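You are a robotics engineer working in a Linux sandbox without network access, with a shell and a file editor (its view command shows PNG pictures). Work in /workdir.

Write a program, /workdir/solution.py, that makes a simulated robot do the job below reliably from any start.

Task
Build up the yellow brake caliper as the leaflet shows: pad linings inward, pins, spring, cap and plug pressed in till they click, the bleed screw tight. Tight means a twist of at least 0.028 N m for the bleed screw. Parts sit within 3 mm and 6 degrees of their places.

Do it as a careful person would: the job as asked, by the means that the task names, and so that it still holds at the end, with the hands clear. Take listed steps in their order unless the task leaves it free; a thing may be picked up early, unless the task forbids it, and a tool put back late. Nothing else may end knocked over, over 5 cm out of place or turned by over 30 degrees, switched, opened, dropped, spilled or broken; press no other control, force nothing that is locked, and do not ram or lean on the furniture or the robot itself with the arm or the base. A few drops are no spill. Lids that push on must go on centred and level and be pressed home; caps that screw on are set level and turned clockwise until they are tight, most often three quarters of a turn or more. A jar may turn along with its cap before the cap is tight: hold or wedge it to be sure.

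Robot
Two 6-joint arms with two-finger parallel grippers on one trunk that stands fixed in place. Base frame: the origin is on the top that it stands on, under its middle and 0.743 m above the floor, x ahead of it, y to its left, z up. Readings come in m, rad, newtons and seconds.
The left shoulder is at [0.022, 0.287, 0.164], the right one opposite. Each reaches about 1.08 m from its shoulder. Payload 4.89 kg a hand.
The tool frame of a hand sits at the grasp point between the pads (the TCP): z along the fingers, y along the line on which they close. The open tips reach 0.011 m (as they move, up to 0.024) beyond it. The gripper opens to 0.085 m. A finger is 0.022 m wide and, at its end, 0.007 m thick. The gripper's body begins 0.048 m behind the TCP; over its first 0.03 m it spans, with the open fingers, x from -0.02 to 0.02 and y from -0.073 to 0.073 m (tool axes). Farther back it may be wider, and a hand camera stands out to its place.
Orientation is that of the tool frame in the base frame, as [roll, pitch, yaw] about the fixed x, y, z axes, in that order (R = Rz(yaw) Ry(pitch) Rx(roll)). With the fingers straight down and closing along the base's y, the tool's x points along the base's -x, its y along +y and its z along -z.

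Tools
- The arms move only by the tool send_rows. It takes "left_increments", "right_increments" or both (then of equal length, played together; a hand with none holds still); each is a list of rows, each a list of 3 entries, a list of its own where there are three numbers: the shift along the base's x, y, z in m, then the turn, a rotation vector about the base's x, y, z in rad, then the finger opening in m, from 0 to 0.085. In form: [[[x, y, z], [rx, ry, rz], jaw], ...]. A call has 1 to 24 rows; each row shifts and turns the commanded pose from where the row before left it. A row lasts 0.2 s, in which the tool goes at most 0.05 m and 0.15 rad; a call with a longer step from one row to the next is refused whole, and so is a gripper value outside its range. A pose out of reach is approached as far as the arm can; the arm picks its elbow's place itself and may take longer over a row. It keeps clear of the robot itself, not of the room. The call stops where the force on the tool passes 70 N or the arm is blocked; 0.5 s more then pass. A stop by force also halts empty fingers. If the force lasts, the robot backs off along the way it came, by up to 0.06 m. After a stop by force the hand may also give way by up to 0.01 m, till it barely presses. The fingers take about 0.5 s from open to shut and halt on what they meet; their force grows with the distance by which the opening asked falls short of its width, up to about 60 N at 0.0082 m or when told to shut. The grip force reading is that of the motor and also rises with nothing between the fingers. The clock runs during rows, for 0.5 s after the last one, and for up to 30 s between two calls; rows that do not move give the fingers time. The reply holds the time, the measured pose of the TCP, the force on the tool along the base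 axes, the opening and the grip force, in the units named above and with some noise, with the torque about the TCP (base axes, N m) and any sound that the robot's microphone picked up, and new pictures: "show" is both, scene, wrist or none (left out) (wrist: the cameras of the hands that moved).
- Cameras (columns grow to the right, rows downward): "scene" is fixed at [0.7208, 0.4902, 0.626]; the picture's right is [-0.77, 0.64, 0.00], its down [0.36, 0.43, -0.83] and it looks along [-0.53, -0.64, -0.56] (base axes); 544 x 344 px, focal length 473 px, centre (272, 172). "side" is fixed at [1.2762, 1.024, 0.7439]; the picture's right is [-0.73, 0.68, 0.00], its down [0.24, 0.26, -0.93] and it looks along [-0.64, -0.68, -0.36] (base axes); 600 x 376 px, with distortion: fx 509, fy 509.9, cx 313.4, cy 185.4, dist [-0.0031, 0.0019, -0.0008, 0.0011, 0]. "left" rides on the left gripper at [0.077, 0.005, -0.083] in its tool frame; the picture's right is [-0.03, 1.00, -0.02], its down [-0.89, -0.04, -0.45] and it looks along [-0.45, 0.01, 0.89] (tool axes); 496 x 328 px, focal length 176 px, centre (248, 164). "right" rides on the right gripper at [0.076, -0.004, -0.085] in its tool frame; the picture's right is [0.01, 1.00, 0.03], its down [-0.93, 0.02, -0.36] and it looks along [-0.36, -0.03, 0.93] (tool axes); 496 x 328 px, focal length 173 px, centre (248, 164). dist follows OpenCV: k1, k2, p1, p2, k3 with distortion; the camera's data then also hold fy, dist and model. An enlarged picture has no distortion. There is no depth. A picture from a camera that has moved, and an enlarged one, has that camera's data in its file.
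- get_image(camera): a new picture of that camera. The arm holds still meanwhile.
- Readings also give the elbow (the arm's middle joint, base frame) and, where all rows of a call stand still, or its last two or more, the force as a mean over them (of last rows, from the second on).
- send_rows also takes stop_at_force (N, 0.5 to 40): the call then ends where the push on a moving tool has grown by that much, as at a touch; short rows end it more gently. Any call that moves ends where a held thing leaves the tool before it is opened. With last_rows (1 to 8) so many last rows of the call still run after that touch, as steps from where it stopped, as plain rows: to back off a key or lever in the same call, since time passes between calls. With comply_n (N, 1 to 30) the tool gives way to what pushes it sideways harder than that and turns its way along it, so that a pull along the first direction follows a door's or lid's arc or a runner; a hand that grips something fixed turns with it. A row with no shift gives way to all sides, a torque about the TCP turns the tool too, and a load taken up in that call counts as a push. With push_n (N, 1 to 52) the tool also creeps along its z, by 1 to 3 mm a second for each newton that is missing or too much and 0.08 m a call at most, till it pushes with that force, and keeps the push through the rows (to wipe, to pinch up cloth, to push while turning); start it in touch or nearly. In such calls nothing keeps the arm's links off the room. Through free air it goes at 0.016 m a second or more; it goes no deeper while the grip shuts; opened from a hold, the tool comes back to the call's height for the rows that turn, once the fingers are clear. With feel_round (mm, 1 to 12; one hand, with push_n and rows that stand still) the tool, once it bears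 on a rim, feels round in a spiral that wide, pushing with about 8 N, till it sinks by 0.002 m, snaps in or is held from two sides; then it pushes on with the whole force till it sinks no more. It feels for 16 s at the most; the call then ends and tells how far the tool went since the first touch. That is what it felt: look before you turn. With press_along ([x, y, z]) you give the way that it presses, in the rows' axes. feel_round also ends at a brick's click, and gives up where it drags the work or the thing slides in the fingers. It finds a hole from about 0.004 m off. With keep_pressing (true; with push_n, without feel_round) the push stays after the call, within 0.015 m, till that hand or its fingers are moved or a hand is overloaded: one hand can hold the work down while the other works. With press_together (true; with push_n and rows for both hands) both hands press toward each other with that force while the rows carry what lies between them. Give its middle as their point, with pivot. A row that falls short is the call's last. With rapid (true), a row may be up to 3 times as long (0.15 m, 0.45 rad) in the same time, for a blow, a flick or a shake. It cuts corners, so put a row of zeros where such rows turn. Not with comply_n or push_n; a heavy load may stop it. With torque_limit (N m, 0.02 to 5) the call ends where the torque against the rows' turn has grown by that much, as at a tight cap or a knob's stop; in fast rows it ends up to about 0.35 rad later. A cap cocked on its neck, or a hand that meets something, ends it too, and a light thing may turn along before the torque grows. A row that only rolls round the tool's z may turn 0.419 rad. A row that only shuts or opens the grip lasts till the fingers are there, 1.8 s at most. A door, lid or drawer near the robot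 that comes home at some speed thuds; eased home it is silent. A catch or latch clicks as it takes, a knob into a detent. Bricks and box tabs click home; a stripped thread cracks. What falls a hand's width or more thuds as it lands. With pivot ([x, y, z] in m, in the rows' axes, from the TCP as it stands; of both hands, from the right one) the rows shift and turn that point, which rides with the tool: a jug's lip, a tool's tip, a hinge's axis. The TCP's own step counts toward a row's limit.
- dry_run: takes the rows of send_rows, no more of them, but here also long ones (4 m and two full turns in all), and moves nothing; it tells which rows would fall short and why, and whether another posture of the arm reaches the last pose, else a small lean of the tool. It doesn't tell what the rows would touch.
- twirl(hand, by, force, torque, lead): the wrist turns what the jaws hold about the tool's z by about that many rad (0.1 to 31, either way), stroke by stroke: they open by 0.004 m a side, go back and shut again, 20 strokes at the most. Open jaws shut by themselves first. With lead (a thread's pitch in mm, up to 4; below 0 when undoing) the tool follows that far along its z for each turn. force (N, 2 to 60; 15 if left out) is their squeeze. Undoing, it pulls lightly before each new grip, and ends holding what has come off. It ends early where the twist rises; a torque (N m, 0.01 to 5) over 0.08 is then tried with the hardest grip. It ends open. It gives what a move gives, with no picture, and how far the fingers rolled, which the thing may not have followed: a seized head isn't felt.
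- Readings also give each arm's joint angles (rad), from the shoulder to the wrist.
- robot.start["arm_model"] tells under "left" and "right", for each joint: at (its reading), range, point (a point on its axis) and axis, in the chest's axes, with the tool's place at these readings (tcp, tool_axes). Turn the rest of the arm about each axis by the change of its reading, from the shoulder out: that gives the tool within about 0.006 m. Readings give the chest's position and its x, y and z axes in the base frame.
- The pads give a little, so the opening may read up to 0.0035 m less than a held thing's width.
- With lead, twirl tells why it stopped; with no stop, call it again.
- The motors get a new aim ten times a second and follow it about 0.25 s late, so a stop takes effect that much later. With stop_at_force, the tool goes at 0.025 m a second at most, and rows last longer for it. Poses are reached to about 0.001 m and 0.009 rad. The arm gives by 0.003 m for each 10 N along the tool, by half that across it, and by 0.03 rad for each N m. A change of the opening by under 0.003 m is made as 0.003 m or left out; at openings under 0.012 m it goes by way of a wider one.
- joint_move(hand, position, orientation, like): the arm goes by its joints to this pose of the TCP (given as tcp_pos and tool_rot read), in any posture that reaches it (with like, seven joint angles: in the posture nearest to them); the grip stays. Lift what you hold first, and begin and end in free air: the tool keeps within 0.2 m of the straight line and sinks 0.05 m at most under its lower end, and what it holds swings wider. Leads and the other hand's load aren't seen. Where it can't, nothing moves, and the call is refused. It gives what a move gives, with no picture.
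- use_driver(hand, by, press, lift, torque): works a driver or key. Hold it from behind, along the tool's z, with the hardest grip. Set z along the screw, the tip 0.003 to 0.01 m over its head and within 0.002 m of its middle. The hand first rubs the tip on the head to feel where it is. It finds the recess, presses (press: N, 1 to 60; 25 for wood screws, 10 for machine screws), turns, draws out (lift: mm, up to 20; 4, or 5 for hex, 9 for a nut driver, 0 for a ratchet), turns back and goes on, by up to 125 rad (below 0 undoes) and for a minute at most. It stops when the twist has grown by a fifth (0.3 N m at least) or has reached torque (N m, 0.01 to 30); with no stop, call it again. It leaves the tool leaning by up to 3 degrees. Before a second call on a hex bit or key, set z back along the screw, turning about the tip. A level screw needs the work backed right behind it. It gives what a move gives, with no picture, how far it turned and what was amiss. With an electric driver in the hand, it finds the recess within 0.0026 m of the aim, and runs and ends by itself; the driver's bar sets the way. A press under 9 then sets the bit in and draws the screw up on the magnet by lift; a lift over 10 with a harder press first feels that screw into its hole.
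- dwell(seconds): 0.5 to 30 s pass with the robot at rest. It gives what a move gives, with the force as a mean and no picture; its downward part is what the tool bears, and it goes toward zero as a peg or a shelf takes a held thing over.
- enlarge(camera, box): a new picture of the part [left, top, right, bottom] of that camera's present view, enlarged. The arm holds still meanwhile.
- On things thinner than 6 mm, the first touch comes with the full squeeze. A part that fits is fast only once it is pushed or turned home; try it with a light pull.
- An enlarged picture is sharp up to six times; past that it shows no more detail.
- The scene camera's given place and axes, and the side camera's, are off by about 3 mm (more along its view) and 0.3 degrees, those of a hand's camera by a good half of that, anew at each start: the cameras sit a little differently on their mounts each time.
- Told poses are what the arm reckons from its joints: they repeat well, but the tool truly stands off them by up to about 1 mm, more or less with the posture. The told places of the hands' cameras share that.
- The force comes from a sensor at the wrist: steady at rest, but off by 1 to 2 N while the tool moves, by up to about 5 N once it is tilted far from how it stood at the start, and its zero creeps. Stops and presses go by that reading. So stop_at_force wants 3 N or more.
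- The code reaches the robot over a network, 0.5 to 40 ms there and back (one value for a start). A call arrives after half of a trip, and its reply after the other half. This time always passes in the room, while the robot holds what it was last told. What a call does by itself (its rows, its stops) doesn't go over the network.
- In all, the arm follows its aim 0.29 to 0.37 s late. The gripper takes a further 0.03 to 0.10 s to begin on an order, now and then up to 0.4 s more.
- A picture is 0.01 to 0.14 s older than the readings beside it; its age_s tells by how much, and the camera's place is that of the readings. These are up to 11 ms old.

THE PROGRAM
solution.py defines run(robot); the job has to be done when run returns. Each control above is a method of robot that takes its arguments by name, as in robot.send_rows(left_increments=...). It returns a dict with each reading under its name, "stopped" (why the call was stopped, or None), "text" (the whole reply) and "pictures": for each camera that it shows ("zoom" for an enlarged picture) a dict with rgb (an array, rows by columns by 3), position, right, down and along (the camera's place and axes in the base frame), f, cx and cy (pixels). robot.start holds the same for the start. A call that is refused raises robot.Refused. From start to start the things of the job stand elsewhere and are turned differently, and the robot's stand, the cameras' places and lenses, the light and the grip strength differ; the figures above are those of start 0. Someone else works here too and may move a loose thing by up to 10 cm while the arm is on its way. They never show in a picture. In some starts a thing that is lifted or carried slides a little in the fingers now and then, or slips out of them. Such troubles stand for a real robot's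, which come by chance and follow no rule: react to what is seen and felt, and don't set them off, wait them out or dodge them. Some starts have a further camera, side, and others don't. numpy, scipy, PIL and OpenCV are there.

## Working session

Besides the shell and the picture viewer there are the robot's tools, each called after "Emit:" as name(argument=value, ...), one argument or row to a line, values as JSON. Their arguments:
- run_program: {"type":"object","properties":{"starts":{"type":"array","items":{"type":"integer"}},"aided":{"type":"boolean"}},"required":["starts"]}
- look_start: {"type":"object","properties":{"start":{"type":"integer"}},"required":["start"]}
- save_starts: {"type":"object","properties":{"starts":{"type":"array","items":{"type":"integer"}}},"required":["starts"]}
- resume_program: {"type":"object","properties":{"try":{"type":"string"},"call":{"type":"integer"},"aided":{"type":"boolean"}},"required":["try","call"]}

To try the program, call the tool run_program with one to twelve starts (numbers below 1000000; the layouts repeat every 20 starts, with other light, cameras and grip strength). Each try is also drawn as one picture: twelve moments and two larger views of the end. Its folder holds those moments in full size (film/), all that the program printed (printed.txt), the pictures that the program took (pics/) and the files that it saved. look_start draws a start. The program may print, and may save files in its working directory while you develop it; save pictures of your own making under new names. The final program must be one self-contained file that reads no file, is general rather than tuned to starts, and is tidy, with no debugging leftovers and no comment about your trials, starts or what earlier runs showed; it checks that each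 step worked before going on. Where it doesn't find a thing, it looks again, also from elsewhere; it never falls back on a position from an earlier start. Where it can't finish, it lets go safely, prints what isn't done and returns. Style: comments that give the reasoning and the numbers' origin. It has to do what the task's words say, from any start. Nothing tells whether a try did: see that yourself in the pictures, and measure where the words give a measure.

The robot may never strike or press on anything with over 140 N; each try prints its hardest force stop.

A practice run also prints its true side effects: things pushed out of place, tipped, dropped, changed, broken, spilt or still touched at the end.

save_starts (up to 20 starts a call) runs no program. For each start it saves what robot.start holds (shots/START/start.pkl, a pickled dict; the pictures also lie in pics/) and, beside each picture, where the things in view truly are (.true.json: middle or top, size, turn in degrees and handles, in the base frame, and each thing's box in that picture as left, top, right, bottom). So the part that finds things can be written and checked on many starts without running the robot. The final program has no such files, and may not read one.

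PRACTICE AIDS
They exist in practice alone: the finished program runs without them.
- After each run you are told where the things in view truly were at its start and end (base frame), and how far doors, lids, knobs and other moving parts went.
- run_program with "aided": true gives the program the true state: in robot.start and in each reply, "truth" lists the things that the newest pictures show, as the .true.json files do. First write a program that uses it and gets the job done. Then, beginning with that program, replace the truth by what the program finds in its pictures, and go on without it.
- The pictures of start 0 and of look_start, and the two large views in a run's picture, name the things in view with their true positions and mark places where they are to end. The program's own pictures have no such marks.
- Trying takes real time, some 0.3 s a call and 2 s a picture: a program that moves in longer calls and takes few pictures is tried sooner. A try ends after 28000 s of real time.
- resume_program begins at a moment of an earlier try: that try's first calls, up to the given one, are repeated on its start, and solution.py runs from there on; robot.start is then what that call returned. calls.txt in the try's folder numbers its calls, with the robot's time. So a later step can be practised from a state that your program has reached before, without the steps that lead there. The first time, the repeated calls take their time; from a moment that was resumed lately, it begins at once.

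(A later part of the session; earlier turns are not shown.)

Emit:
run_program(
  starts=[70,73,75,76,77,78,79,80,90,93],
)

```text
start 70: the program ran to its end; ended at 591 s after 439 calls; force stops 0; side effects: none; picture: runs/036_start70/film.png
truly, at the start (base frame, m): caliper pad middle [0.147, -0.28, 0.041], turned 44.0 degrees; caliper pad middle [0.101, -0.232, 0.041], turned 44.0 degrees; pad pin middle [0.219, 0.097, 0.024], turned 101.0 degrees; pad pin middle [0.21, 0.143, 0.024], turned 101.0 degrees; pad spring middle [0.006, -0.292, 0.006], turned 113.0 degrees; bleed screw middle [0.154, 0.179, 0.016], turned 146.0 degrees; dust cap middle [0.21, 0.207, 0.019], turned -165.0 degrees; inlet plug middle [0.145, 0.225, 0.014], turned 65.0 degrees
truly, at the end (base frame, m): caliper pad middle [0.157, -0.05, 0.06], turned -90.0 degrees; caliper pad middle [0.119, -0.049, 0.06], turned 90.0 degrees; pad pin middle [0.144, -0.072, 0.087], turned 90.0 degrees; pad pin middle [0.144, -0.027, 0.087], turned 90.0 degrees; pad spring middle [0.138, -0.049, 0.096], turned 90.0 degrees; bleed screw middle [0.095, 0.003, 0.097], turned -31.0 degrees; dust cap middle [0.095, 0.003, 0.109], turned -151.0 degrees; inlet plug middle [0.095, -0.101, 0.095], turned 54.0 degrees
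real 716 s, cpu 51, 90 pictures, 229 MB

start 73: the program ran to its end; ended at 561 s after 483 calls; force stops 0; side effects: none; picture: runs/036_start73/film.png
truly, at the start (base frame, m): caliper pad middle [0.17, 0.236, 0.042], turned 77.0 degrees; caliper pad middle [0.235, 0.222, 0.042], turned 77.0 degrees; pad pin middle [0.127, -0.155, 0.024], turned -126.0 degrees; pad pin middle [0.1, -0.194, 0.024], turned -126.0 degrees; pad spring middle [0.337, 0.197, 0.006], turned -103.0 degrees; bleed screw middle [0.111, -0.261, 0.016], turned -93.0 degrees; dust cap middle [0.041, -0.194, 0.019], turned 105.0 degrees; inlet plug middle [0.083, -0.3, 0.014], turned 51.0 degrees; leaflet middle [0.404, -0.134, 0.117], turned -74.0 degrees; brake cleaner can middle [0.629, 0.516, 0.093], turned -87.0 degrees; pad rack middle [0.203, 0.229, 0.007], turned -103.0 degrees
truly, at the end (base frame, m): caliper pad middle [0.158, 0.053, 0.061], turned -94.0 degrees; caliper pad middle [0.122, 0.056, 0.061], turned 85.0 degrees; pad pin middle [0.132, 0.032, 0.088], turned -95.0 degrees; pad pin middle [0.134, 0.078, 0.088], turned -95.0 degrees; pad spring middle [0.14, 0.055, 0.098], turned -95.0 degrees; bleed screw middle [0.179, -0.002, 0.099], turned -61.0 degrees; dust cap middle [0.179, -0.002, 0.111], turned 114.0 degrees; inlet plug middle [0.188, 0.104, 0.096], turned 77.0 degrees
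inlet plug: the left hand cannot get down to it this way
real 696 s, cpu 54, 98 pictures, 230 MB

start 75: the program ran to its end; ended at 469 s after 397 calls; force stops 0; side effects: none; picture: runs/036_start75/film.png
truly, at the start (base frame, m): caliper pad middle [0.393, -0.305, 0.05], turned 78.0 degrees; caliper pad middle [0.327, -0.29, 0.05], turned 78.0 degrees; pad pin middle [0.404, 0.104, 0.032], turned 60.0 degrees; pad pin middle [0.428, 0.146, 0.032], turned 60.0 degrees; pad spring middle [0.227, -0.276, 0.013], turned 74.0 degrees; bleed screw middle [0.41, 0.213, 0.024], turned 74.0 degrees; dust cap middle [0.462, 0.183, 0.027], turned -84.0 degrees; inlet plug middle [0.434, 0.255, 0.021], turned -110.0 degrees; small parts block middle [0.436, 0.17, 0.016], turned 60.0 degrees; pad rack middle [0.36, -0.298, 0.014], turned 78.0 degrees; leaflet middle [0.208, 0.006, 0.127], turned 89.0 degrees
truly, at the end (base frame, m): caliper pad middle [0.429, -0.115, 0.069], turned -91.0 degrees; caliper pad middle [0.392, -0.114, 0.069], turned 89.0 degrees; pad pin middle [0.417, -0.091, 0.097], turned 89.0 degrees; pad pin middle [0.416, -0.138, 0.097], turned 89.0 degrees; pad spring middle [0.41, -0.114, 0.107], turned 89.0 degrees; bleed screw middle [0.366, -0.059, 0.108], turned -58.0 degrees; dust cap middle [0.366, -0.059, 0.12], turned -111.0 degrees; inlet plug middle [0.365, -0.168, 0.105], turned -170.0 degrees
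real 578 s, cpu 44, 88 pictures, 226 MB

start 76: the program ran to its end; ended at 517 s after 398 calls; force stops 0; side effects: none; picture: runs/036_start76/film.png
truly, at the start (base frame, m): caliper pad middle [0.461, -0.414, 0.044], turned 76.0 degrees; caliper pad middle [0.394, -0.397, 0.044], turned 76.0 degrees; pad pin middle [0.508, 0.031, 0.026], turned 62.0 degrees; pad pin middle [0.531, 0.074, 0.026], turned 62.0 degrees; pad spring middle [0.293, -0.36, 0.007], turned 102.0 degrees; bleed screw middle [0.51, 0.142, 0.018], turned -51.0 degrees; dust cap middle [0.555, 0.09, 0.021], turned 157.0 degrees; inlet plug middle [0.534, 0.185, 0.015], turned 0.0 degrees; small parts block middle [0.537, 0.099, 0.01], turned 62.0 degrees; pad rack middle [0.428, -0.406, 0.008], turned 76.0 degrees; leaflet middle [0.217, -0.005, 0.129], turned 75.0 degrees
truly, at the end (base frame, m): caliper pad middle [0.47, -0.15, 0.064], turned 83.0 degrees; caliper pad middle [0.509, -0.156, 0.064], turned -97.0 degrees; pad pin middle [0.498, -0.13, 0.092], turned 83.0 degrees; pad pin middle [0.492, -0.177, 0.092], turned 83.0 degrees; pad spring middle [0.489, -0.153, 0.102], turned 83.0 degrees; bleed screw middle [0.451, -0.093, 0.103], turned -28.0 degrees; dust cap middle [0.451, -0.093, 0.116], turned 148.0 degrees; inlet plug middle [0.437, -0.202, 0.1], turned -40.0 degrees
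real 617 s, cpu 45, 88 pictures, 232 MB

start 77: the program ran to its end; ended at 505 s after 409 calls; force stops 0; side effects: none; picture: runs/036_start77/film.png
truly, at the start (base frame, m): caliper pad middle [0.534, -0.303, 0.047], turned 113.0 degrees; caliper pad middle [0.473, -0.328, 0.047], turned 113.0 degrees; pad pin middle [0.524, 0.083, 0.029], turned 121.0 degrees; pad pin middle [0.5, 0.123, 0.029], turned 121.0 degrees; pad spring middle [0.271, -0.294, 0.011], turned 126.0 degrees; bleed screw middle [0.435, 0.139, 0.022], turned 71.0 degrees; dust cap middle [0.495, 0.155, 0.024], turned -11.0 degrees; inlet plug middle [0.411, 0.179, 0.019], turned -136.0 degrees; small parts block middle [0.483, 0.14, 0.014], turned 121.0 degrees; pad rack middle [0.503, -0.315, 0.012], turned 113.0 degrees; leaflet middle [0.225, 0.054, 0.123], turned 86.0 degrees
truly, at the end (base frame, m): caliper pad middle [0.453, -0.095, 0.065], turned 95.0 degrees; caliper pad middle [0.49, -0.091, 0.065], turned -85.0 degrees; pad pin middle [0.475, -0.07, 0.092], turned 95.0 degrees; pad pin middle [0.479, -0.115, 0.092], turned 95.0 degrees; pad spring middle [0.471, -0.093, 0.102], turned 95.0 degrees; bleed screw middle [0.424, -0.044, 0.103], turned 130.0 degrees; dust cap middle [0.424, -0.044, 0.115], turned -13.0 degrees; inlet plug middle [0.433, -0.149, 0.1], turned -163.0 degrees
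real 621 s, cpu 58, 103 pictures, 226 MB

start 78: the program ran to its end; ended at 581 s after 471 calls; force stops 0; side effects: none; picture: runs/036_start78/film.png
truly, at the start (base frame, m): caliper pad middle [0.525, -0.375, 0.04], turned -81.0 degrees; caliper pad middle [0.46, -0.386, 0.04], turned -81.0 degrees; pad pin middle [0.546, 0.103, 0.023], turned 75.0 degrees; pad pin middle [0.558, 0.148, 0.023], turned 75.0 degrees; pad spring middle [0.332, -0.355, 0.005], turned 94.0 degrees; bleed screw middle [0.524, 0.206, 0.015], turned -67.0 degrees; dust cap middle [0.595, 0.198, 0.018], turned -100.0 degrees; inlet plug middle [0.536, 0.251, 0.013], turned -65.0 degrees; leaflet middle [0.299, -0.012, 0.12], turned 80.0 degrees; pad rack middle [0.493, -0.38, 0.006], turned 99.0 degrees; small parts block middle [0.559, 0.172, 0.008], turned 75.0 degrees
truly, at the end (base frame, m): caliper pad middle [0.517, -0.149, 0.059], turned -94.0 degrees; caliper pad middle [0.48, -0.146, 0.059], turned 86.0 degrees; pad pin middle [0.503, -0.17, 0.086], turned 86.0 degrees; pad pin middle [0.506, -0.126, 0.086], turned 86.0 degrees; pad spring middle [0.498, -0.148, 0.095], turned 86.0 degrees; bleed screw middle [0.459, -0.092, 0.096], turned 33.0 degrees; dust cap middle [0.459, -0.092, 0.108], turned -136.0 degrees; inlet plug middle [0.452, -0.197, 0.094], turned -110.0 degrees
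back pad: stopped in row 5 (right hand): the held thing left the tool; the commanded pose is now the measured one
first pin: stopped in row 5 (right hand): the held thing left the tool; the commanded pose is now the measured one
real 666 s, cpu 71, 111 pictures, 231 MB

start 79: the program ran to its end; ended at 692 s after 521 calls; force stops 0; side effects: none; picture: runs/036_start79/film.png
truly, at the start (base frame, m): caliper pad middle [0.123, 0.279, 0.046], turned 81.0 degrees; caliper pad middle [0.189, 0.269, 0.046], turned 81.0 degrees; pad pin middle [0.115, -0.146, 0.028], turned -126.0 degrees; pad pin middle [0.088, -0.185, 0.028], turned -126.0 degrees; pad spring middle [0.263, 0.106, 0.01], turned -94.0 degrees; bleed screw middle [0.099, -0.251, 0.021], turned -116.0 degrees; dust cap middle [0.031, -0.193, 0.023], turned 76.0 degrees; inlet plug middle [0.072, -0.29, 0.018], turned 130.0 degrees; brake cleaner can middle [0.643, 0.477, 0.111], turned -88.0 degrees; leaflet middle [0.423, -0.178, 0.131], turned -110.0 degrees
truly, at the end (base frame, m): caliper pad middle [0.122, 0.031, 0.065], turned 84.0 degrees; caliper pad middle [0.16, 0.029, 0.065], turned -96.0 degrees; pad pin middle [0.132, 0.008, 0.092], turned -96.0 degrees; pad pin middle [0.137, 0.053, 0.092], turned -96.0 degrees; pad spring middle [0.14, 0.03, 0.101], turned -96.0 degrees; bleed screw middle [0.178, -0.027, 0.102], turned 88.0 degrees; dust cap middle [0.178, -0.027, 0.114], turned 101.0 degrees; inlet plug middle [0.189, 0.078, 0.1], turned 159.0 degrees
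bleed screw: its thread has not taken
real 814 s, cpu 54, 100 pictures, 229 MB

start 80: the program ran to its end; ended at 576 s after 452 calls; force stops 0; side effects: none; picture: runs/036_start80/film.png
truly, at the start (base frame, m): caliper pad middle [0.265, -0.225, 0.045], turned -86.0 degrees; caliper pad middle [0.201, -0.229, 0.045], turned -86.0 degrees; pad pin middle [0.221, 0.107, 0.028], turned 101.0 degrees; pad pin middle [0.212, 0.152, 0.028], turned 101.0 degrees; pad spring middle [0.107, -0.207, 0.01], turned 99.0 degrees; bleed screw middle [0.157, 0.189, 0.02], turned -94.0 degrees; dust cap middle [0.242, 0.215, 0.023], turned 118.0 degrees; inlet plug middle [0.149, 0.234, 0.018], turned -12.0 degrees
truly, at the end (base frame, m): caliper pad middle [0.146, -0.049, 0.063], turned 92.0 degrees; caliper pad middle [0.181, -0.048, 0.063], turned -88.0 degrees; pad pin middle [0.169, -0.026, 0.09], turned 92.0 degrees; pad pin middle [0.171, -0.07, 0.09], turned 92.0 degrees; pad spring middle [0.164, -0.048, 0.099], turned 92.0 degrees; bleed screw middle [0.12, 0.002, 0.1], turned 142.0 degrees; dust cap middle [0.12, 0.002, 0.112], turned 98.0 degrees; inlet plug middle [0.124, -0.102, 0.097], turned -20.0 degrees
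spring: it is no longer where it was seen
real 707 s, cpu 64, 119 pictures, 235 MB

start 90: the program ran to its end; ended at 523 s after 423 calls; force stops 0; side effects: none; picture: runs/036_start90/film.png
truly, at the start (base frame, m): caliper pad middle [0.147, -0.28, 0.041], turned 44.0 degrees; caliper pad middle [0.101, -0.232, 0.041], turned 44.0 degrees; pad pin middle [0.219, 0.097, 0.024], turned 101.0 degrees; pad pin middle [0.21, 0.143, 0.024], turned 101.0 degrees; pad spring middle [0.006, -0.292, 0.006], turned 113.0 degrees; bleed screw middle [0.154, 0.179, 0.016], turned 146.0 degrees; dust cap middle [0.21, 0.207, 0.019], turned -165.0 degrees; inlet plug middle [0.145, 0.225, 0.014], turned 65.0 degrees
truly, at the end (base frame, m): caliper pad middle [0.12, -0.049, 0.06], turned 90.0 degrees; caliper pad middle [0.157, -0.05, 0.06], turned -90.0 degrees; pad pin middle [0.144, -0.027, 0.087], turned 90.0 degrees; pad pin middle [0.144, -0.072, 0.087], turned 90.0 degrees; pad spring middle [0.138, -0.049, 0.096], turned 90.0 degrees; bleed screw middle [0.095, 0.003, 0.097], turned -32.0 degrees; dust cap middle [0.095, 0.003, 0.109], turned 180.0 degrees; inlet plug middle [0.095, -0.101, 0.095], turned 53.0 degrees
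spring: the fingers missed it
real 640 s, cpu 47, 94 pictures, 229 MB

start 93: the program ran to its end; ended at 813 s after 614 calls; force stops 0; side effects: none; picture: runs/036_start93/film.png
truly, at the start (base frame, m): caliper pad middle [0.17, 0.236, 0.042], turned 77.0 degrees; caliper pad middle [0.235, 0.222, 0.042], turned 77.0 degrees; pad pin middle [0.127, -0.155, 0.024], turned -126.0 degrees; pad pin middle [0.1, -0.194, 0.024], turned -126.0 degrees; pad spring middle [0.337, 0.197, 0.006], turned -103.0 degrees; bleed screw middle [0.111, -0.261, 0.016], turned -93.0 degrees; dust cap middle [0.041, -0.194, 0.019], turned 105.0 degrees; inlet plug middle [0.083, -0.3, 0.014], turned 51.0 degrees; leaflet middle [0.404, -0.134, 0.117], turned -74.0 degrees; brake cleaner can middle [0.629, 0.516, 0.093], turned -87.0 degrees
truly, at the end (base frame, m): caliper pad middle [0.159, 0.053, 0.061], turned -94.0 degrees; caliper pad middle [0.121, 0.057, 0.061], turned 85.0 degrees; pad pin middle [0.135, 0.078, 0.088], turned -95.0 degrees; pad pin middle [0.131, 0.032, 0.088], turned -94.0 degrees; pad spring middle [0.14, 0.055, 0.098], turned -95.0 degrees; bleed screw middle [0.179, -0.002, 0.099], turned -62.0 degrees; dust cap middle [0.179, -0.002, 0.111], turned 115.0 degrees; inlet plug middle [0.188, 0.104, 0.096], turned 82.0 degrees
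spring: it was not found
real 988 s, cpu 181, 189 pictures, 231 MB
```

```bash
cd /workdir; for s in 70 73 75 76 77 78 79 80 90 93; do echo "== $s"; cat runs/036_start$s/printed.txt | cut -c1-200; done; ls runs/036_start70 | grep -v shot; cat src/l_job.py
```

```text
== 70
real 716 s, cpu 51, 90 pictures, 229 MB
== 73
inlet plug: the left hand cannot get down to it this way
real 696 s, cpu 54, 98 pictures, 230 MB
== 75
real 578 s, cpu 44, 88 pictures, 226 MB
== 76
real 617 s, cpu 45, 88 pictures, 232 MB
== 77
real 621 s, cpu 58, 103 pictures, 226 MB
== 78
back pad: stopped in row 5 (right hand): the held thing left the tool; the commanded pose is now the measured one
first pin: stopped in row 5 (right hand): the held thing left the tool; the commanded pose is now the measured one
real 666 s, cpu 71, 111 pictures, 231 MB
== 79
bleed screw: its thread has not taken
real 814 s, cpu 54, 100 pictures, 229 MB
== 80
spring: it is no longer where it was seen
real 707 s, cpu 64, 119 pictures, 235 MB
== 90
spring: the fingers missed it
real 640 s, cpu 47, 94 pictures, 229 MB
== 93
spring: it was not found
real 988 s, cpu 181, 189 pictures, 231 MB
calls.txt
film
film.png
log.pkl
pics
printed.txt
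solution.py
trace.txt
# ---------------------------------------------------------------------------------------------
# The job
# ---------------------------------------------------------------------------------------------

# Forces in N: a touch; more than a pin's sliding takes (4 to 8); more than any catch takes (49).
TOUCH, SNAG, FIRMEST = 7.0, 13.0, 55.0
PITCH, TWIST = 1.0 * MM, 0.085  # the screw's thread, and three times the N m that count as tight
ATTEMPTS = 12


class Job:
    def __init__(self, robot):
        # In the leaflet's order. The linings face the disc, the pins enter at the washers, and the
        # caliper's plate names its +x boss BLEED and the other one INLET.
        self.parts = [
            Part("back pad", PAD_KIND, at(0, 23.3, 103.3)),
            Part("front pad", PAD_KIND, at(0, -23.3, 103.3, 180)),
            Part("first pin", PIN_KIND, at(-PIN_X, WASHER_Y, PIN_Z, 90)),
            Part("second pin", PIN_KIND, at(PIN_X, WASHER_Y, PIN_Z, 90)),
            Part("spring", SPRING_KIND, at(0, 0, 91.8)),
            Part("bleed screw", SCREW_KIND, at(BOSS_X, BOSS_Y, 121.2)),
            Part("inlet plug", PLUG_KIND, at(-BOSS_X, BOSS_Y, 114.5)),
            Part("dust cap", CAP_KIND, at(BOSS_X, BOSS_Y, 124.2))]
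        self.rig = Rig(robot)
        self.bench = Bench(self.rig)
        self.survey = Survey(self.bench, self.parts)
        self.caliper = self.survey.caliper
        self.done = []

    def build(self):
        self.survey.look_around()
        for part in self.parts:
            self.install(part)
            self.done.append(part)

    def install(self, part):
        """Takes a part to its seat. Whatever goes wrong, it lets go, looks, and starts from there."""
        for _ in range(ATTEMPTS):
            try:
                if not part.pose:
                    self.survey.find(part)
                if self.attempt(part):
                    return
            except Trouble as trouble:
                print(f"{part.name}: {trouble}")
                if part.pose and not isinstance(trouble, OutOfReach):
                    part.lose(part.pose.p)
        raise Trouble(f"the {part.name} is not in after {ATTEMPTS} attempts")

    def attempt(self, part):
        """One grip on a part, from taking it to letting go. Returns whether it is in."""
        begun, origin = is_begun(part, part.pose, self.caliper), part.pose
        plan = choose_plan(part, self.bench, self.caliper)
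        try:
            self.survey.calibrate(plan.hand)
            self.take(part, plan, begun)
            if begun:
                self.straighten(part, plan)
            if not (self.slide(part, plan) if begun else self.carry_in(part, plan)):
                raise Trouble("it snags on its way in")
            if part.shape is SCREW:
                self.tighten(part, plan)
            elif part.kind.clicks:
                furthest = plan.grip.short + 2 * MM if plan.grip.short else -2.5 * MM
                self.press(part, plan.hand, self.holding(part, plan, furthest))
        except Trouble as trouble:
            part.failures.append(plan)
            part.barred += [plan] * isinstance(trouble, OutOfReach)
            self.put_away(part, plan, origin)
            raise
        self.let_go(part, plan)
        return self.is_seated(part, plan)

    def take(self, part, plan, begun):
        """Grips a part, after a last look at it from just above."""
        rig, hand, grip = self.rig, plan.hand, plan.grip
        self.bench.make_way(hand, plan.tools)
        rig.jaws[hand] = opening(grip)
        self.bench.travel(hand, hovering(tool_at(part.pose, grip)))
        if not begun:
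            shots = rig.close_ups([hand], part.pose.out(part.shape.skin), 8 * MM)
            if not shots or not self.survey.confirm(part, shots):
                raise Trouble("it is no longer where it was seen")
        tool = tool_at(part.pose, grip)
        if not rig.reaches(hand, [tool]):
            raise OutOfReach(f"the {hand} hand cannot get down to it this way")
        rig.settle(hand, tool @ Pose(-0.025 * Z), within=1.5 * MM)
        stopped = rig.move(hand, tool, stop_at_force=TOUCH)
        if not stopped:
            rig.settle(hand, tool, within=0.7 * MM)
            rig.grip(hand, max(0, grip.width - part.kind.squeeze))
        if stopped or not self.holds(part, plan):
            rig.grip(hand, opening(grip))
            rig.move(hand, hovering(tool))
            raise Trouble("the fingers met something on their way down" if stopped else "the fingers missed it")
        # The fingers centre it between them.
        held, meant = rig.tool(hand).inverse() @ part.pose, tool.inverse() @ part.pose
        part.pose, part.hand = held.shifted((meant.p - held.p) * Y), hand
        part.fast &= abs(self.to_go(part, plan)) < 3 * MM

    def holds(self, part, plan):
        width, gap = plan.grip.width * self.bench.size, self.rig.gap(plan.hand)
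        return max(width / 2, self.rig.jaws[plan.hand] + 0.8 * MM) < gap < width + 2 * MM

    def holding(self, part, plan, back, up=0.0):
        """The tool's pose that has the held part so far before its seat, and so far over its way."""
        tool = on_way(part, plan.seat, self.caliper, back) @ part.pose.inverse()
        return Pose(tool.p + up * Z, tool.R)

    def carry_in(self, part, plan):
        """Lifts a part, carries it over, sees how it sits in the fingers, lines it up and slides it in."""
        rig, hand, kind = self.rig, plan.hand, part.kind
        stopped = rig.shift(hand, 0.035 * Z, pace=0.008)
        if stopped:
            raise Trouble(stopped)
        self.bench.travel(hand, self.holding(part, plan, kind.stroke + STAND_OFF, 2 * OVER_SEAT))
        # If it misses, it may stick out further than it seemed to: each try sets out further back.
        for start in kind.stroke + STAND_OFF + MM * np.array([0, 4, 8]):
            rig.move(hand, self.holding(part, plan, start, OVER_SEAT), stop_at_force=TOUCH)
            skin = (rig.tool(hand) @ part.pose).out(part.shape.skin)
            self.see_in_hand(part, plan, self.survey.close_look(hand, np.vstack([skin, skin - OVER_SEAT * Z])))
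            rig.settle(hand, self.holding(part, plan, start, OVER_SEAT), part.pose.out(kind.nose), 2 * MM)
            if rig.move(hand, self.holding(part, plan, start), stop_at_force=TOUCH):
                continue
            rig.settle(hand, self.holding(part, plan, start), part.pose.out(kind.nose))
            if self.slide(part, plan):
                return True
            rig.move(hand, *self.along_way(part, plan, start), pace=0.008)
        return False

    def to_go(self, part, plan):
        """How far the held part is before its seat."""
        return short_of_seat(part, self.rig.tool(plan.hand) @ part.pose, self.caliper)[0]

    def along_way(self, part, plan, back):
        """Tool poses that take the held part on along its way, or back, to so far before its seat."""
        now = self.to_go(part, plan)
        poses = [self.holding(part, plan, step) for step in np.linspace(now, back, 2 + int(abs(now - back) / (5 * MM)))]
        return [pose.shifted(self.rig.tool(plan.hand).p - poses[0].p) for pose in poses[1:]]

    def straighten(self, part, plan):
        """Lines up a part that has tilted in its hole."""
        if self.to_go(part, plan) > 30 * MM:
            self.rig.settle(plan.hand, self.holding(part, plan, self.to_go(part, plan)))

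    def see_in_hand(self, part, plan, shots):
        """Measures a held part. Between flat pads it can only slide, and turn about their normal."""
        if not self.holds(part, plan):
            raise Trouble("it slipped out of the fingers")
        shape, pose, others = part.shape, part.pose, self.bench.others()
        if shape is CAP:
            across = pose.R[1]
            flattening = 1 - (self.rig.gap(plan.hand) + 0.5 * MM) / (plan.grip.width * pose.s)
            shape = Shape([(CAP.corners - flattening * np.outer(CAP.corners @ across, across)) / MM])
        doubts = np.array([3 * MM, 0.3 * MM, 3 * MM, 0.005, 0.05, 0.005, 0])
        best, pads = Body(shape, pose, plan.hand), Pose((finger_reach(plan.grip.width) - 7 * MM) * Z)
        if fit(best, shots, doubts, NEAR, others, hinge=pads) < SURE:
            slid = [Body(shape, pads @ at(x, 0, z, 0, tip * Y) @ pads.inverse() @ pose, plan.hand)
                    for x in (-5, 0, 5) for z in (0, 5) for tip in (-20, -8, 0, 8, 20)]
            rival = max(slid, key=lambda body: fit(body, shots, doubts, NEAR, others, hinge=pads))
            best = rival if rival.match > best.match + 0.05 else best
        if best.match < 0.3:
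            raise Trouble("it does not show in the fingers as it should")
        part.pose = best.pose

    def slide(self, part, plan):
        """Slides a held part in till it bears on its seat, or as far as the grip allows. Where it
        snags, it feels round for the opening. Returns whether it got there."""
        rig, hand, kind, short = self.rig, plan.hand, part.kind, plan.grip.short
        way = self.caliper.pose.R @ kind.way
        rig.tare(hand)
        clicks, snags = rig.clicks, 0
        while snags < 4:
            before = self.to_go(part, plan)
            stopped = rig.move(hand, *self.along_way(part, plan, short or min(before, 0) - 2 * MM),
                               stop_at_force=SNAG if part.shape is PIN else TOUCH)
            part.fast |= rig.clicks > clicks
            if not self.holds(part, plan):
                raise Trouble("it slipped out of the fingers")
            if part.fast or self.to_go(part, plan) < max(short + 2 * MM, kind.bears):
                return bool(part.shape is not PIN or part.fast or (stopped and not short) or self.is_threaded(hand))
            if before - self.to_go(part, plan) < 1.5 * MM:
                if self.fingers_meet(plan.hand, way) and is_begun(part, rig.tool(hand) @ part.pose, self.caliper):
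                    return True
                snags += 1
                if 1 < snags < 4:
                    rig.stay(hand, 4, push_n=SNAG, feel_round=4, press_along=way.tolist())
                    rig.ease(hand)
        return False

    def is_threaded(self, hand):
        """Whether a held pin is in its lug and has not ridden over it: then it resists a step aside."""
        rig = self.rig
        rig.ease(hand)
        tool, before = rig.tool(hand), rig.force(hand)
        aside = tool.R[:, 1] * np.sign(tool.R[:, 1] @ tool.p)  # away from the mast
        rig.shift(hand, 5 * MM * aside)
        resists = (before - rig.force(hand)) @ aside > 4
        rig.shift(hand, -5 * MM * aside)
        return resists

    def fingers_meet(self, hand, way):
        """Whether it is the fingers that bear on the caliper, as they do when a part has slid in them."""
        tips = gripper_shape(round(self.rig.gap(hand), 3)).patch.skin
        return CALIPER.clearance(self.caliper.pose.into(self.rig.tool(hand).out(tips) + 2 * MM * way)) < 0.3 * MM

    def press(self, part, hand, furthest):
        """Presses harder and harder till the part clicks, or the tool has got as far as it may. The
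        arm bends aside under load, so it gives way sideways to keep the push straight. Returns whether
        it came to the firmest push."""
        rig, way, clicks = self.rig, self.caliper.pose.R @ part.kind.way, self.rig.clicks
        for step in range(40):
            load, to_go = rig.load(hand), (furthest.p - rig.tool(hand).p) @ way
            if part.fast or -load @ way > FIRMEST or to_go < 0:
                break
            if step == 0 and to_go > 10 * MM:
                rig.shift(hand, (to_go - 2 * MM) * way, stop_at_force=35)
            else:
                rig.shift(hand, 2.5 * MM * way + GIVE / 3 * (load - (load @ way) * way))
            part.fast |= rig.clicks > clicks
        firm = -rig.load(hand) @ way > FIRMEST
        rig.ease(hand)
        return firm

    def thumb_home(self, part, plan):
        """Presses a part home from behind with the shut fingers, which cannot slide on it. Returns
        whether it came to the firmest push."""
        rig, hand, way = self.rig, plan.hand, self.caliper.pose.R @ part.kind.way
        seat = self.caliper.pose @ plan.seat
        tool, corners = tool_at(seat, plan.grip), gripper_shape(0).corners
        tips = tool.out(corners[corners[:, 2] > finger_reach(0) - 12 * MM])
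        seated = tool.shifted(way * ((seat.out(part.shape.corners) @ way).min() - (tips @ way).max()))
        behind = seated.shifted(-way * (short_of_seat(part, part.pose, self.caliper)[0] + 4 * MM))
        room = self.bench.room(hand, but=part)
        if min(room.around(Posture(hand, pose), 0, ROOM_AT_WORK) for pose in (behind, hovering(behind))) < 0:
            return False
        rig.jaws[hand], firm = 0, False
        rig.move(hand, hovering(behind))
        if not rig.move(hand, behind, stop_at_force=TOUCH):
            rig.settle(hand, behind, within=MM)
            rig.tare(hand)
            firm = self.press(part, hand, seated.shifted(3 * MM * way))
            rig.shift(hand, -4 * MM * way)
        rig.move(hand, hovering(rig.tool(hand)), pace=0.015)
        rig.grip(hand, opening(plan.grip))
        return firm

    def tighten(self, screw, plan):
        """Runs the screw in stroke by stroke, and tightens it till the wrist reads the twist."""
        rig, hand, shut = self.rig, plan.hand, self.rig.jaws[plan.hand]
        rig.ease(hand)
        start = rig.tool(hand)
        back = self.to_go(screw, plan)
        axis = (start @ screw.pose).out(-0.02 * Z) - start.p
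        # It seats after some 7 turns; the last of them is made slowly, as the arm stops late.
        while not rig.roll(hand, STROKE, 0.14 if back > 1.2 * MM else 0.07, PITCH, pivot=axis.tolist(), torque_limit=TWIST):
            back -= PITCH * STROKE / math.tau
            if back < -2 * MM:
                raise Trouble("its thread has not taken")
            rig.grip(hand, opening(plan.grip))
            rig.roll(hand, -STROKE, 0.418)
            pose = on_way(screw, plan.seat, self.caliper, max(back, 0))
            screw.pose, axis = tool_at(pose, plan.grip).inverse() @ pose, ZERO
            rig.settle(hand, tool_at(pose, plan.grip), within=MM)
            rig.grip(hand, shut)
            if not self.holds(screw, plan):
                raise Trouble("the fingers lost its hexagon")
        for _ in range(12):
            before = rig.tool(hand)
            if rig.roll(hand, 0.2, 0.02, torque_limit=TWIST) and norm(turn_between(before.R, rig.tool(hand).R)) < 0.03:
                break
        # A stop lets the twist fall off again, so it is built up by tiny steps and read at rest.
        for _ in range(10):
            rig.roll(hand, 0.005, 0.005)
            screw.fast = rig.twist(hand) > TWIST
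            if screw.fast:
                break

    def let_go(self, part, plan):
        rig, hand = self.rig, plan.hand
        rig.ease(hand)
        part.pose, part.hand = rig.tool(hand) @ part.pose, None
        rig.grip(hand, opening(plan.grip))
        rig.move(hand, hovering(rig.tool(hand)), pace=0.015)

    def put_away(self, part, plan, origin):
        """Frees the hand after a mishap: a part that it still holds stays in its hole, or goes back
        to where it came from."""
        rig, hand = self.rig, plan.hand
        if not part.hand:
            return
        place = (rig.tool(hand) @ part.pose).out(part.shape.middle)
        if self.holds(part, plan) and not is_begun(part, rig.tool(hand) @ part.pose, self.caliper):
            tool, place = origin @ part.pose.inverse(), origin.p
            self.bench.travel(hand, Pose(tool.p + 0.035 * Z, tool.R))
            rig.settle(hand, Pose(tool.p + 0.02 * Z, tool.R))
            rig.tare(hand)
            rig.shift(hand, -0.022 * Z, stop_at_force=TOUCH)
        self.let_go(part, plan)
        part.lose(place)

    def measure(self, part, hand):
        """Measures where a part has ended up in the caliper; returns how far from its seat."""
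        shots = self.survey.close_look(hand, part.pose.out(part.shape.skin))
        way = self.caliper.pose.R @ part.kind.way
        best = self.survey.in_hole(part, shots, [part.pose.shifted(-back * MM * way) for back in (0, 4, 8)])
        if best.match < 0.3:
            raise Trouble("it does not show where it was let go")
        part.pose = best.pose
        return norm(self.caliper.pose.into(part.pose.out(part.shape.middle)) - part.seat.out(part.shape.middle))

    def is_seated(self, part, plan):
        """Whether a part is in its place and fast; one that the grip failed to push home is pressed
        again. One that sits right and does not yield to the firmest push has clicked unheard."""
        off, short = self.measure(part, plan.hand), plan.grip.short
        if part.kind.clicks and not part.fast and (short and short + 8 * MM) <= off < part.kind.bears + 7 * MM:
            firm = self.thumb_home(part, plan)
            off = self.measure(part, plan.hand)
            part.fast |= firm and off < MM
        return off < 2.5 * MM and part.pose.lean < 5 * DEG and (part.fast or part.shape is PAD)

    def stand_clear(self):
        """Takes both hands up and away, the one that was at work first."""
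        for hand in sorted(HANDS, key=lambda hand: hand != self.bench.busy):
            self.bench.fold(hand)


def run(robot):
    job = Job(robot)
    try:
        job.build()
    except Trouble as trouble:
        print(f"Stopped: {trouble}. Not fitted:", ", ".join(part.name for part in job.parts[len(job.done):]))
    job.stand_clear()
```

```bash
cd /workdir; grep -n "PRINT\|PLAN\|MEASURE" runs/036_start78/trace.txt | cut -c1-220 | head -40; cat dev/tr.sh; cat dev/debug.py
```

```text
38:  11.4 PLAN back pad right  cost 0.00 short 0.000 [[-0.25, 0.38, 0.08, 1.16], [0.31, 0.48, 0.1, -1.19]]
60:  49.5 PRINT back pad: stopped in row 5 (right hand): the held thing left the tool; the commanded pose is now the measured one
68:  51.1 PLAN back pad right  cost 0.00 short 0.000 [[-0.25, 0.38, 0.08, -1.97], [0.31, 0.48, 0.1, 1.95]]
116:  84.9 MEASURE back pad  [0.3 0.5 0.4] 1.8
117:  84.9 PLAN front pad right  cost 0.00 short 0.000 [[-0.19, 0.45, 0.09, 1.22], [0.28, 0.52, 0.1, 1.92]]
167: 115.7 MEASURE front pad  [-0.1 -0.8  0.4] 0.4
196: 120.5 PLAN first pin right  cost 0.00 short 0.000 [[0.59, 0.72, 0.04, 0.85], [0.22, 0.53, 0.1, 0.29]]
207: 134.1 PRINT first pin: stopped in row 5 (right hand): the held thing left the tool; the commanded pose is now the measured one
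214: 136.0 PLAN first pin right  cost 0.00 short 0.000 [[0.58, 0.72, 0.04, 0.86], [0.22, 0.53, 0.1, 0.29]]
288: 170.9 MEASURE first pin fast [-0.3  0.1  0. ] 0.7
289: 170.9 PLAN second pin right  cost 0.00 short 0.000 [[0.63, 0.77, 0.04, 0.89], [0.3, 0.55, 0.1, 0.37]]
357: 203.4 MEASURE second pin fast [-0.1 -0.3  0.7] 0.5
587: 273.9 PLAN spring left  cost 0.00 short 0.000 [[1.07, 0.81, 0.03, 1.15], [0.72, 0.7, 0.12, 0.66]]
638: 321.6 MEASURE spring fast [-0.   0.   0.1] 0.1
639: 321.6 PLAN bleed screw left  cost 0.00 short 0.000 [[0.17, 0.49, 0.04, -0.98], [0.7, 0.63, 0.12, 1.16]]
776: 502.1 MEASURE bleed screw fast [0.1 0.1 0. ] 0.2
777: 502.1 PLAN inlet plug left  cost 0.00 short 0.000 [[0.07, 0.49, 0.04, -0.19], [0.82, 0.72, 0.12, -0.29]]
818: 537.3 MEASURE inlet plug fast [0.  0.1 0.1] 0.4
819: 537.3 PLAN dust cap left  cost 0.00 short 0.000 [[0.16, 0.56, 0.04, 0.15], [0.7, 0.63, 0.13, 0.11]]
863: 574.8 MEASURE dust cap fast [0.1 0.4 0.7] 1.4
868: 580.9 PRINT real 666 s, cpu 71, 111 pictures, 231 MB
#!/bin/bash
# tr.sh run from to [width]: compact trace lines (from/to: line numbers or /regex/)
d=$(ls -d /workdir/runs/*$1 | tail -1)
sed -n "$2,$3p" $d/trace.txt | sed -E "s/\{'stop_at_force': ([0-9.]+)\}/S\1/; s/install //; s/, /,/g; s/ s[01]\.[0-9]{3}//; s/'//g; s/-0\.0([],])/0\1/g; s/([[,])0\.0([],])/\10\2/g; s/\{stopped: .?stopped in row ([0-9]+) \([a-z]+ hand\): the (force on the tool changed|torque grew)[^}]*(got\"|measured one)/{STOP\1/; s/([0-9]\.[0-9]{3})[0-9e-]+/\1/g" | cut -c1-${4:-170}
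# ---- development only: records pictures, calls and fits ----
import pickle, time, traceback
_LOG=open('trace.txt','w'); _SHOTS=[]; _FITS=[]; _T0=time.time(); _RIG=[]
def say(*a):
    print('%6.1f'%(_RIG[0].readings['clock'] if _RIG else 0),*a,file=_LOG,flush=True)
def _pp(p): return f"{(p.p*1000).round(1).tolist()} {(Rotation.from_matrix(p.R).as_euler('xyz')/DEG).round(1).tolist()} s{p.s:.3f}"
_NAMES={id(v):k for k,v in list(globals().items()) if isinstance(v,Shape)}
_si=Shot.__init__
def _shot_init(self,camera,picture,readings):
    _si(self,camera,picture,readings)
    if _RIG and any(picture is p for p in _RIG[0].pictures.values()): return
    self.n=len(_SHOTS); q=dict(picture); q['rgb']=f'shot{self.n}.png'; cv2.imwrite(q['rgb'],np.asarray(picture['rgb'],np.uint8))
    _SHOTS.append(dict(q,cam=camera.name,read={k:v for k,v in readings.items() if k not in('pictures','text','truth','arm_model')}))
Shot.__init__=_shot_init
_ri=Rig.__init__
def _rig_init(self,robot):
    _ri(self,robot); _RIG.append(self)
Rig.__init__=_rig_init
_fit=fit
def fit(body,shots,doubts,reaches,others=(),calibrate=False,hinge=None):
    before=body.pose; m=_fit(body,shots,doubts,reaches,others,calibrate,hinge)
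    name=_NAMES.get(id(body.shape),'?'); caller=traceback.extract_stack(limit=2)[0].name
    _FITS.append(dict(shape=name,pose=(body.pose.p,body.pose.R,body.pose.s),before=(before.p,before.R,before.s),hand=body.hand,shots=[s.n for s in shots],cams=[(s.pose.p,s.pose.R) for s in shots],match=m,caller=caller,
        others=[(_NAMES.get(id(o.shape)),(o.pose.p,o.pose.R,o.pose.s),o.hand) for o in others if o is not body]))
    say(f' fit#{len(_FITS)-1} {caller} {name} {_pp(body.pose)} d{((body.pose.p-before.p)*1000).round(1).tolist()} m{m:.2f} n{body.points}',[s.camera.name[:2]+str(s.n) for s in shots])
    return m
_call=Rig.call; _N=[0,None]
def _rig_call(self,control,**a):
    r=_call(self,control,**a); l=self.readings; _N[0]+=1
    h=a.get('hand') or next((k.split('_')[0] for k in a if k.endswith('increments')),_N[-1] or 'left'); _N[1:]=[h]
    st=[f.name for f in traceback.extract_stack(limit=7)[:-1] if f.name not in('move','shift','stay')][-2:]
    say(*st,h[0],len(a.get(h+'_increments',[])),{k:v for k,v in a.items() if not k.endswith('increments') and k!='hand'} or '',(np.array(l[h+'_tcp_pos'])*1000).round(1).tolist(),'F',self.force(h).round(1).tolist(),'gap',round(self.gap(h)*1000,1),l[h+'_gripper_force'],*(['T',l[h+'_torque'][2],'j',l[h+'_joint angles'][-1]] if 'tighten' in st else []),
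        {k:v for k,v in l.items() if not k.startswith(('left_','right_','chest','stopped in')) and v and 'joints allow' not in k and k not in('clock','text','pictures','truth','arm_model','stops so far')} or '')
    return r
Rig.call=_rig_call
_way=Room.way
def _room_way(self,hand,start,goal,jaw,load,reaches):
    r=_way(self,hand,start,goal,jaw,load,reaches); say(' way',hand,bearings(hand,start).round(2),bearings(hand,goal).round(2),r and 'room %s top %.2f n %d'%(self.along(hand,r,jaw,load).min(0).round(2),max(p.p[2] for p in r),len(r))); return r
Room.way=_room_way
class _Spy:
    def __init__(s,r): s._r=r
    def __getattr__(s,k): return getattr(s._r,k)
    def dry_run(s,**a):
        r=s._r.dry_run(**a); b=[v for k,v in r.items() if 'fall short' in k]
        if b: say(' DRY',b[0][:400])
        return r
_cp=choose_plan
def choose_plan(part,bench,caliper):
    begun=is_begun(part,part.pose,caliper); p=_cp(part,bench,caliper); say('PLAN',part.name,p.hand,'begun'*bool(begun),'cost %.2f short %.3f'%(p.grip.cost,p.grip.short),[bearings(p.hand,t).round(2).tolist() for t in p.tools[:2]]); return p
_me=Job.measure
def _measure(self,part,hand):
    r=_me(self,part,hand); say('MEASURE',part.name,'fast'*bool(part.fast),((self.caliper.pose.into(part.pose.p)-part.seat.p)/MM).round(1),round(part.pose.lean/DEG,1)); return r
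Job.measure=_measure
_print=print
def print(*a,**k):
    _print(*a,**k)
    if not k: say('PRINT',*a)
_run=run
def run(robot):
    try: _run(_Spy(robot))
    except Exception: 
        say(traceback.format_exc()); print(traceback.format_exc()[-600:])
    pickle.dump((_SHOTS,_FITS),open('log.pkl','wb'))
    import resource; print('real %.0f s, cpu %.0f, %d pictures, %d MB'%(time.time()-_T0,time.process_time(),len(_SHOTS),resource.getrusage(0).ru_maxrss/1024))
```

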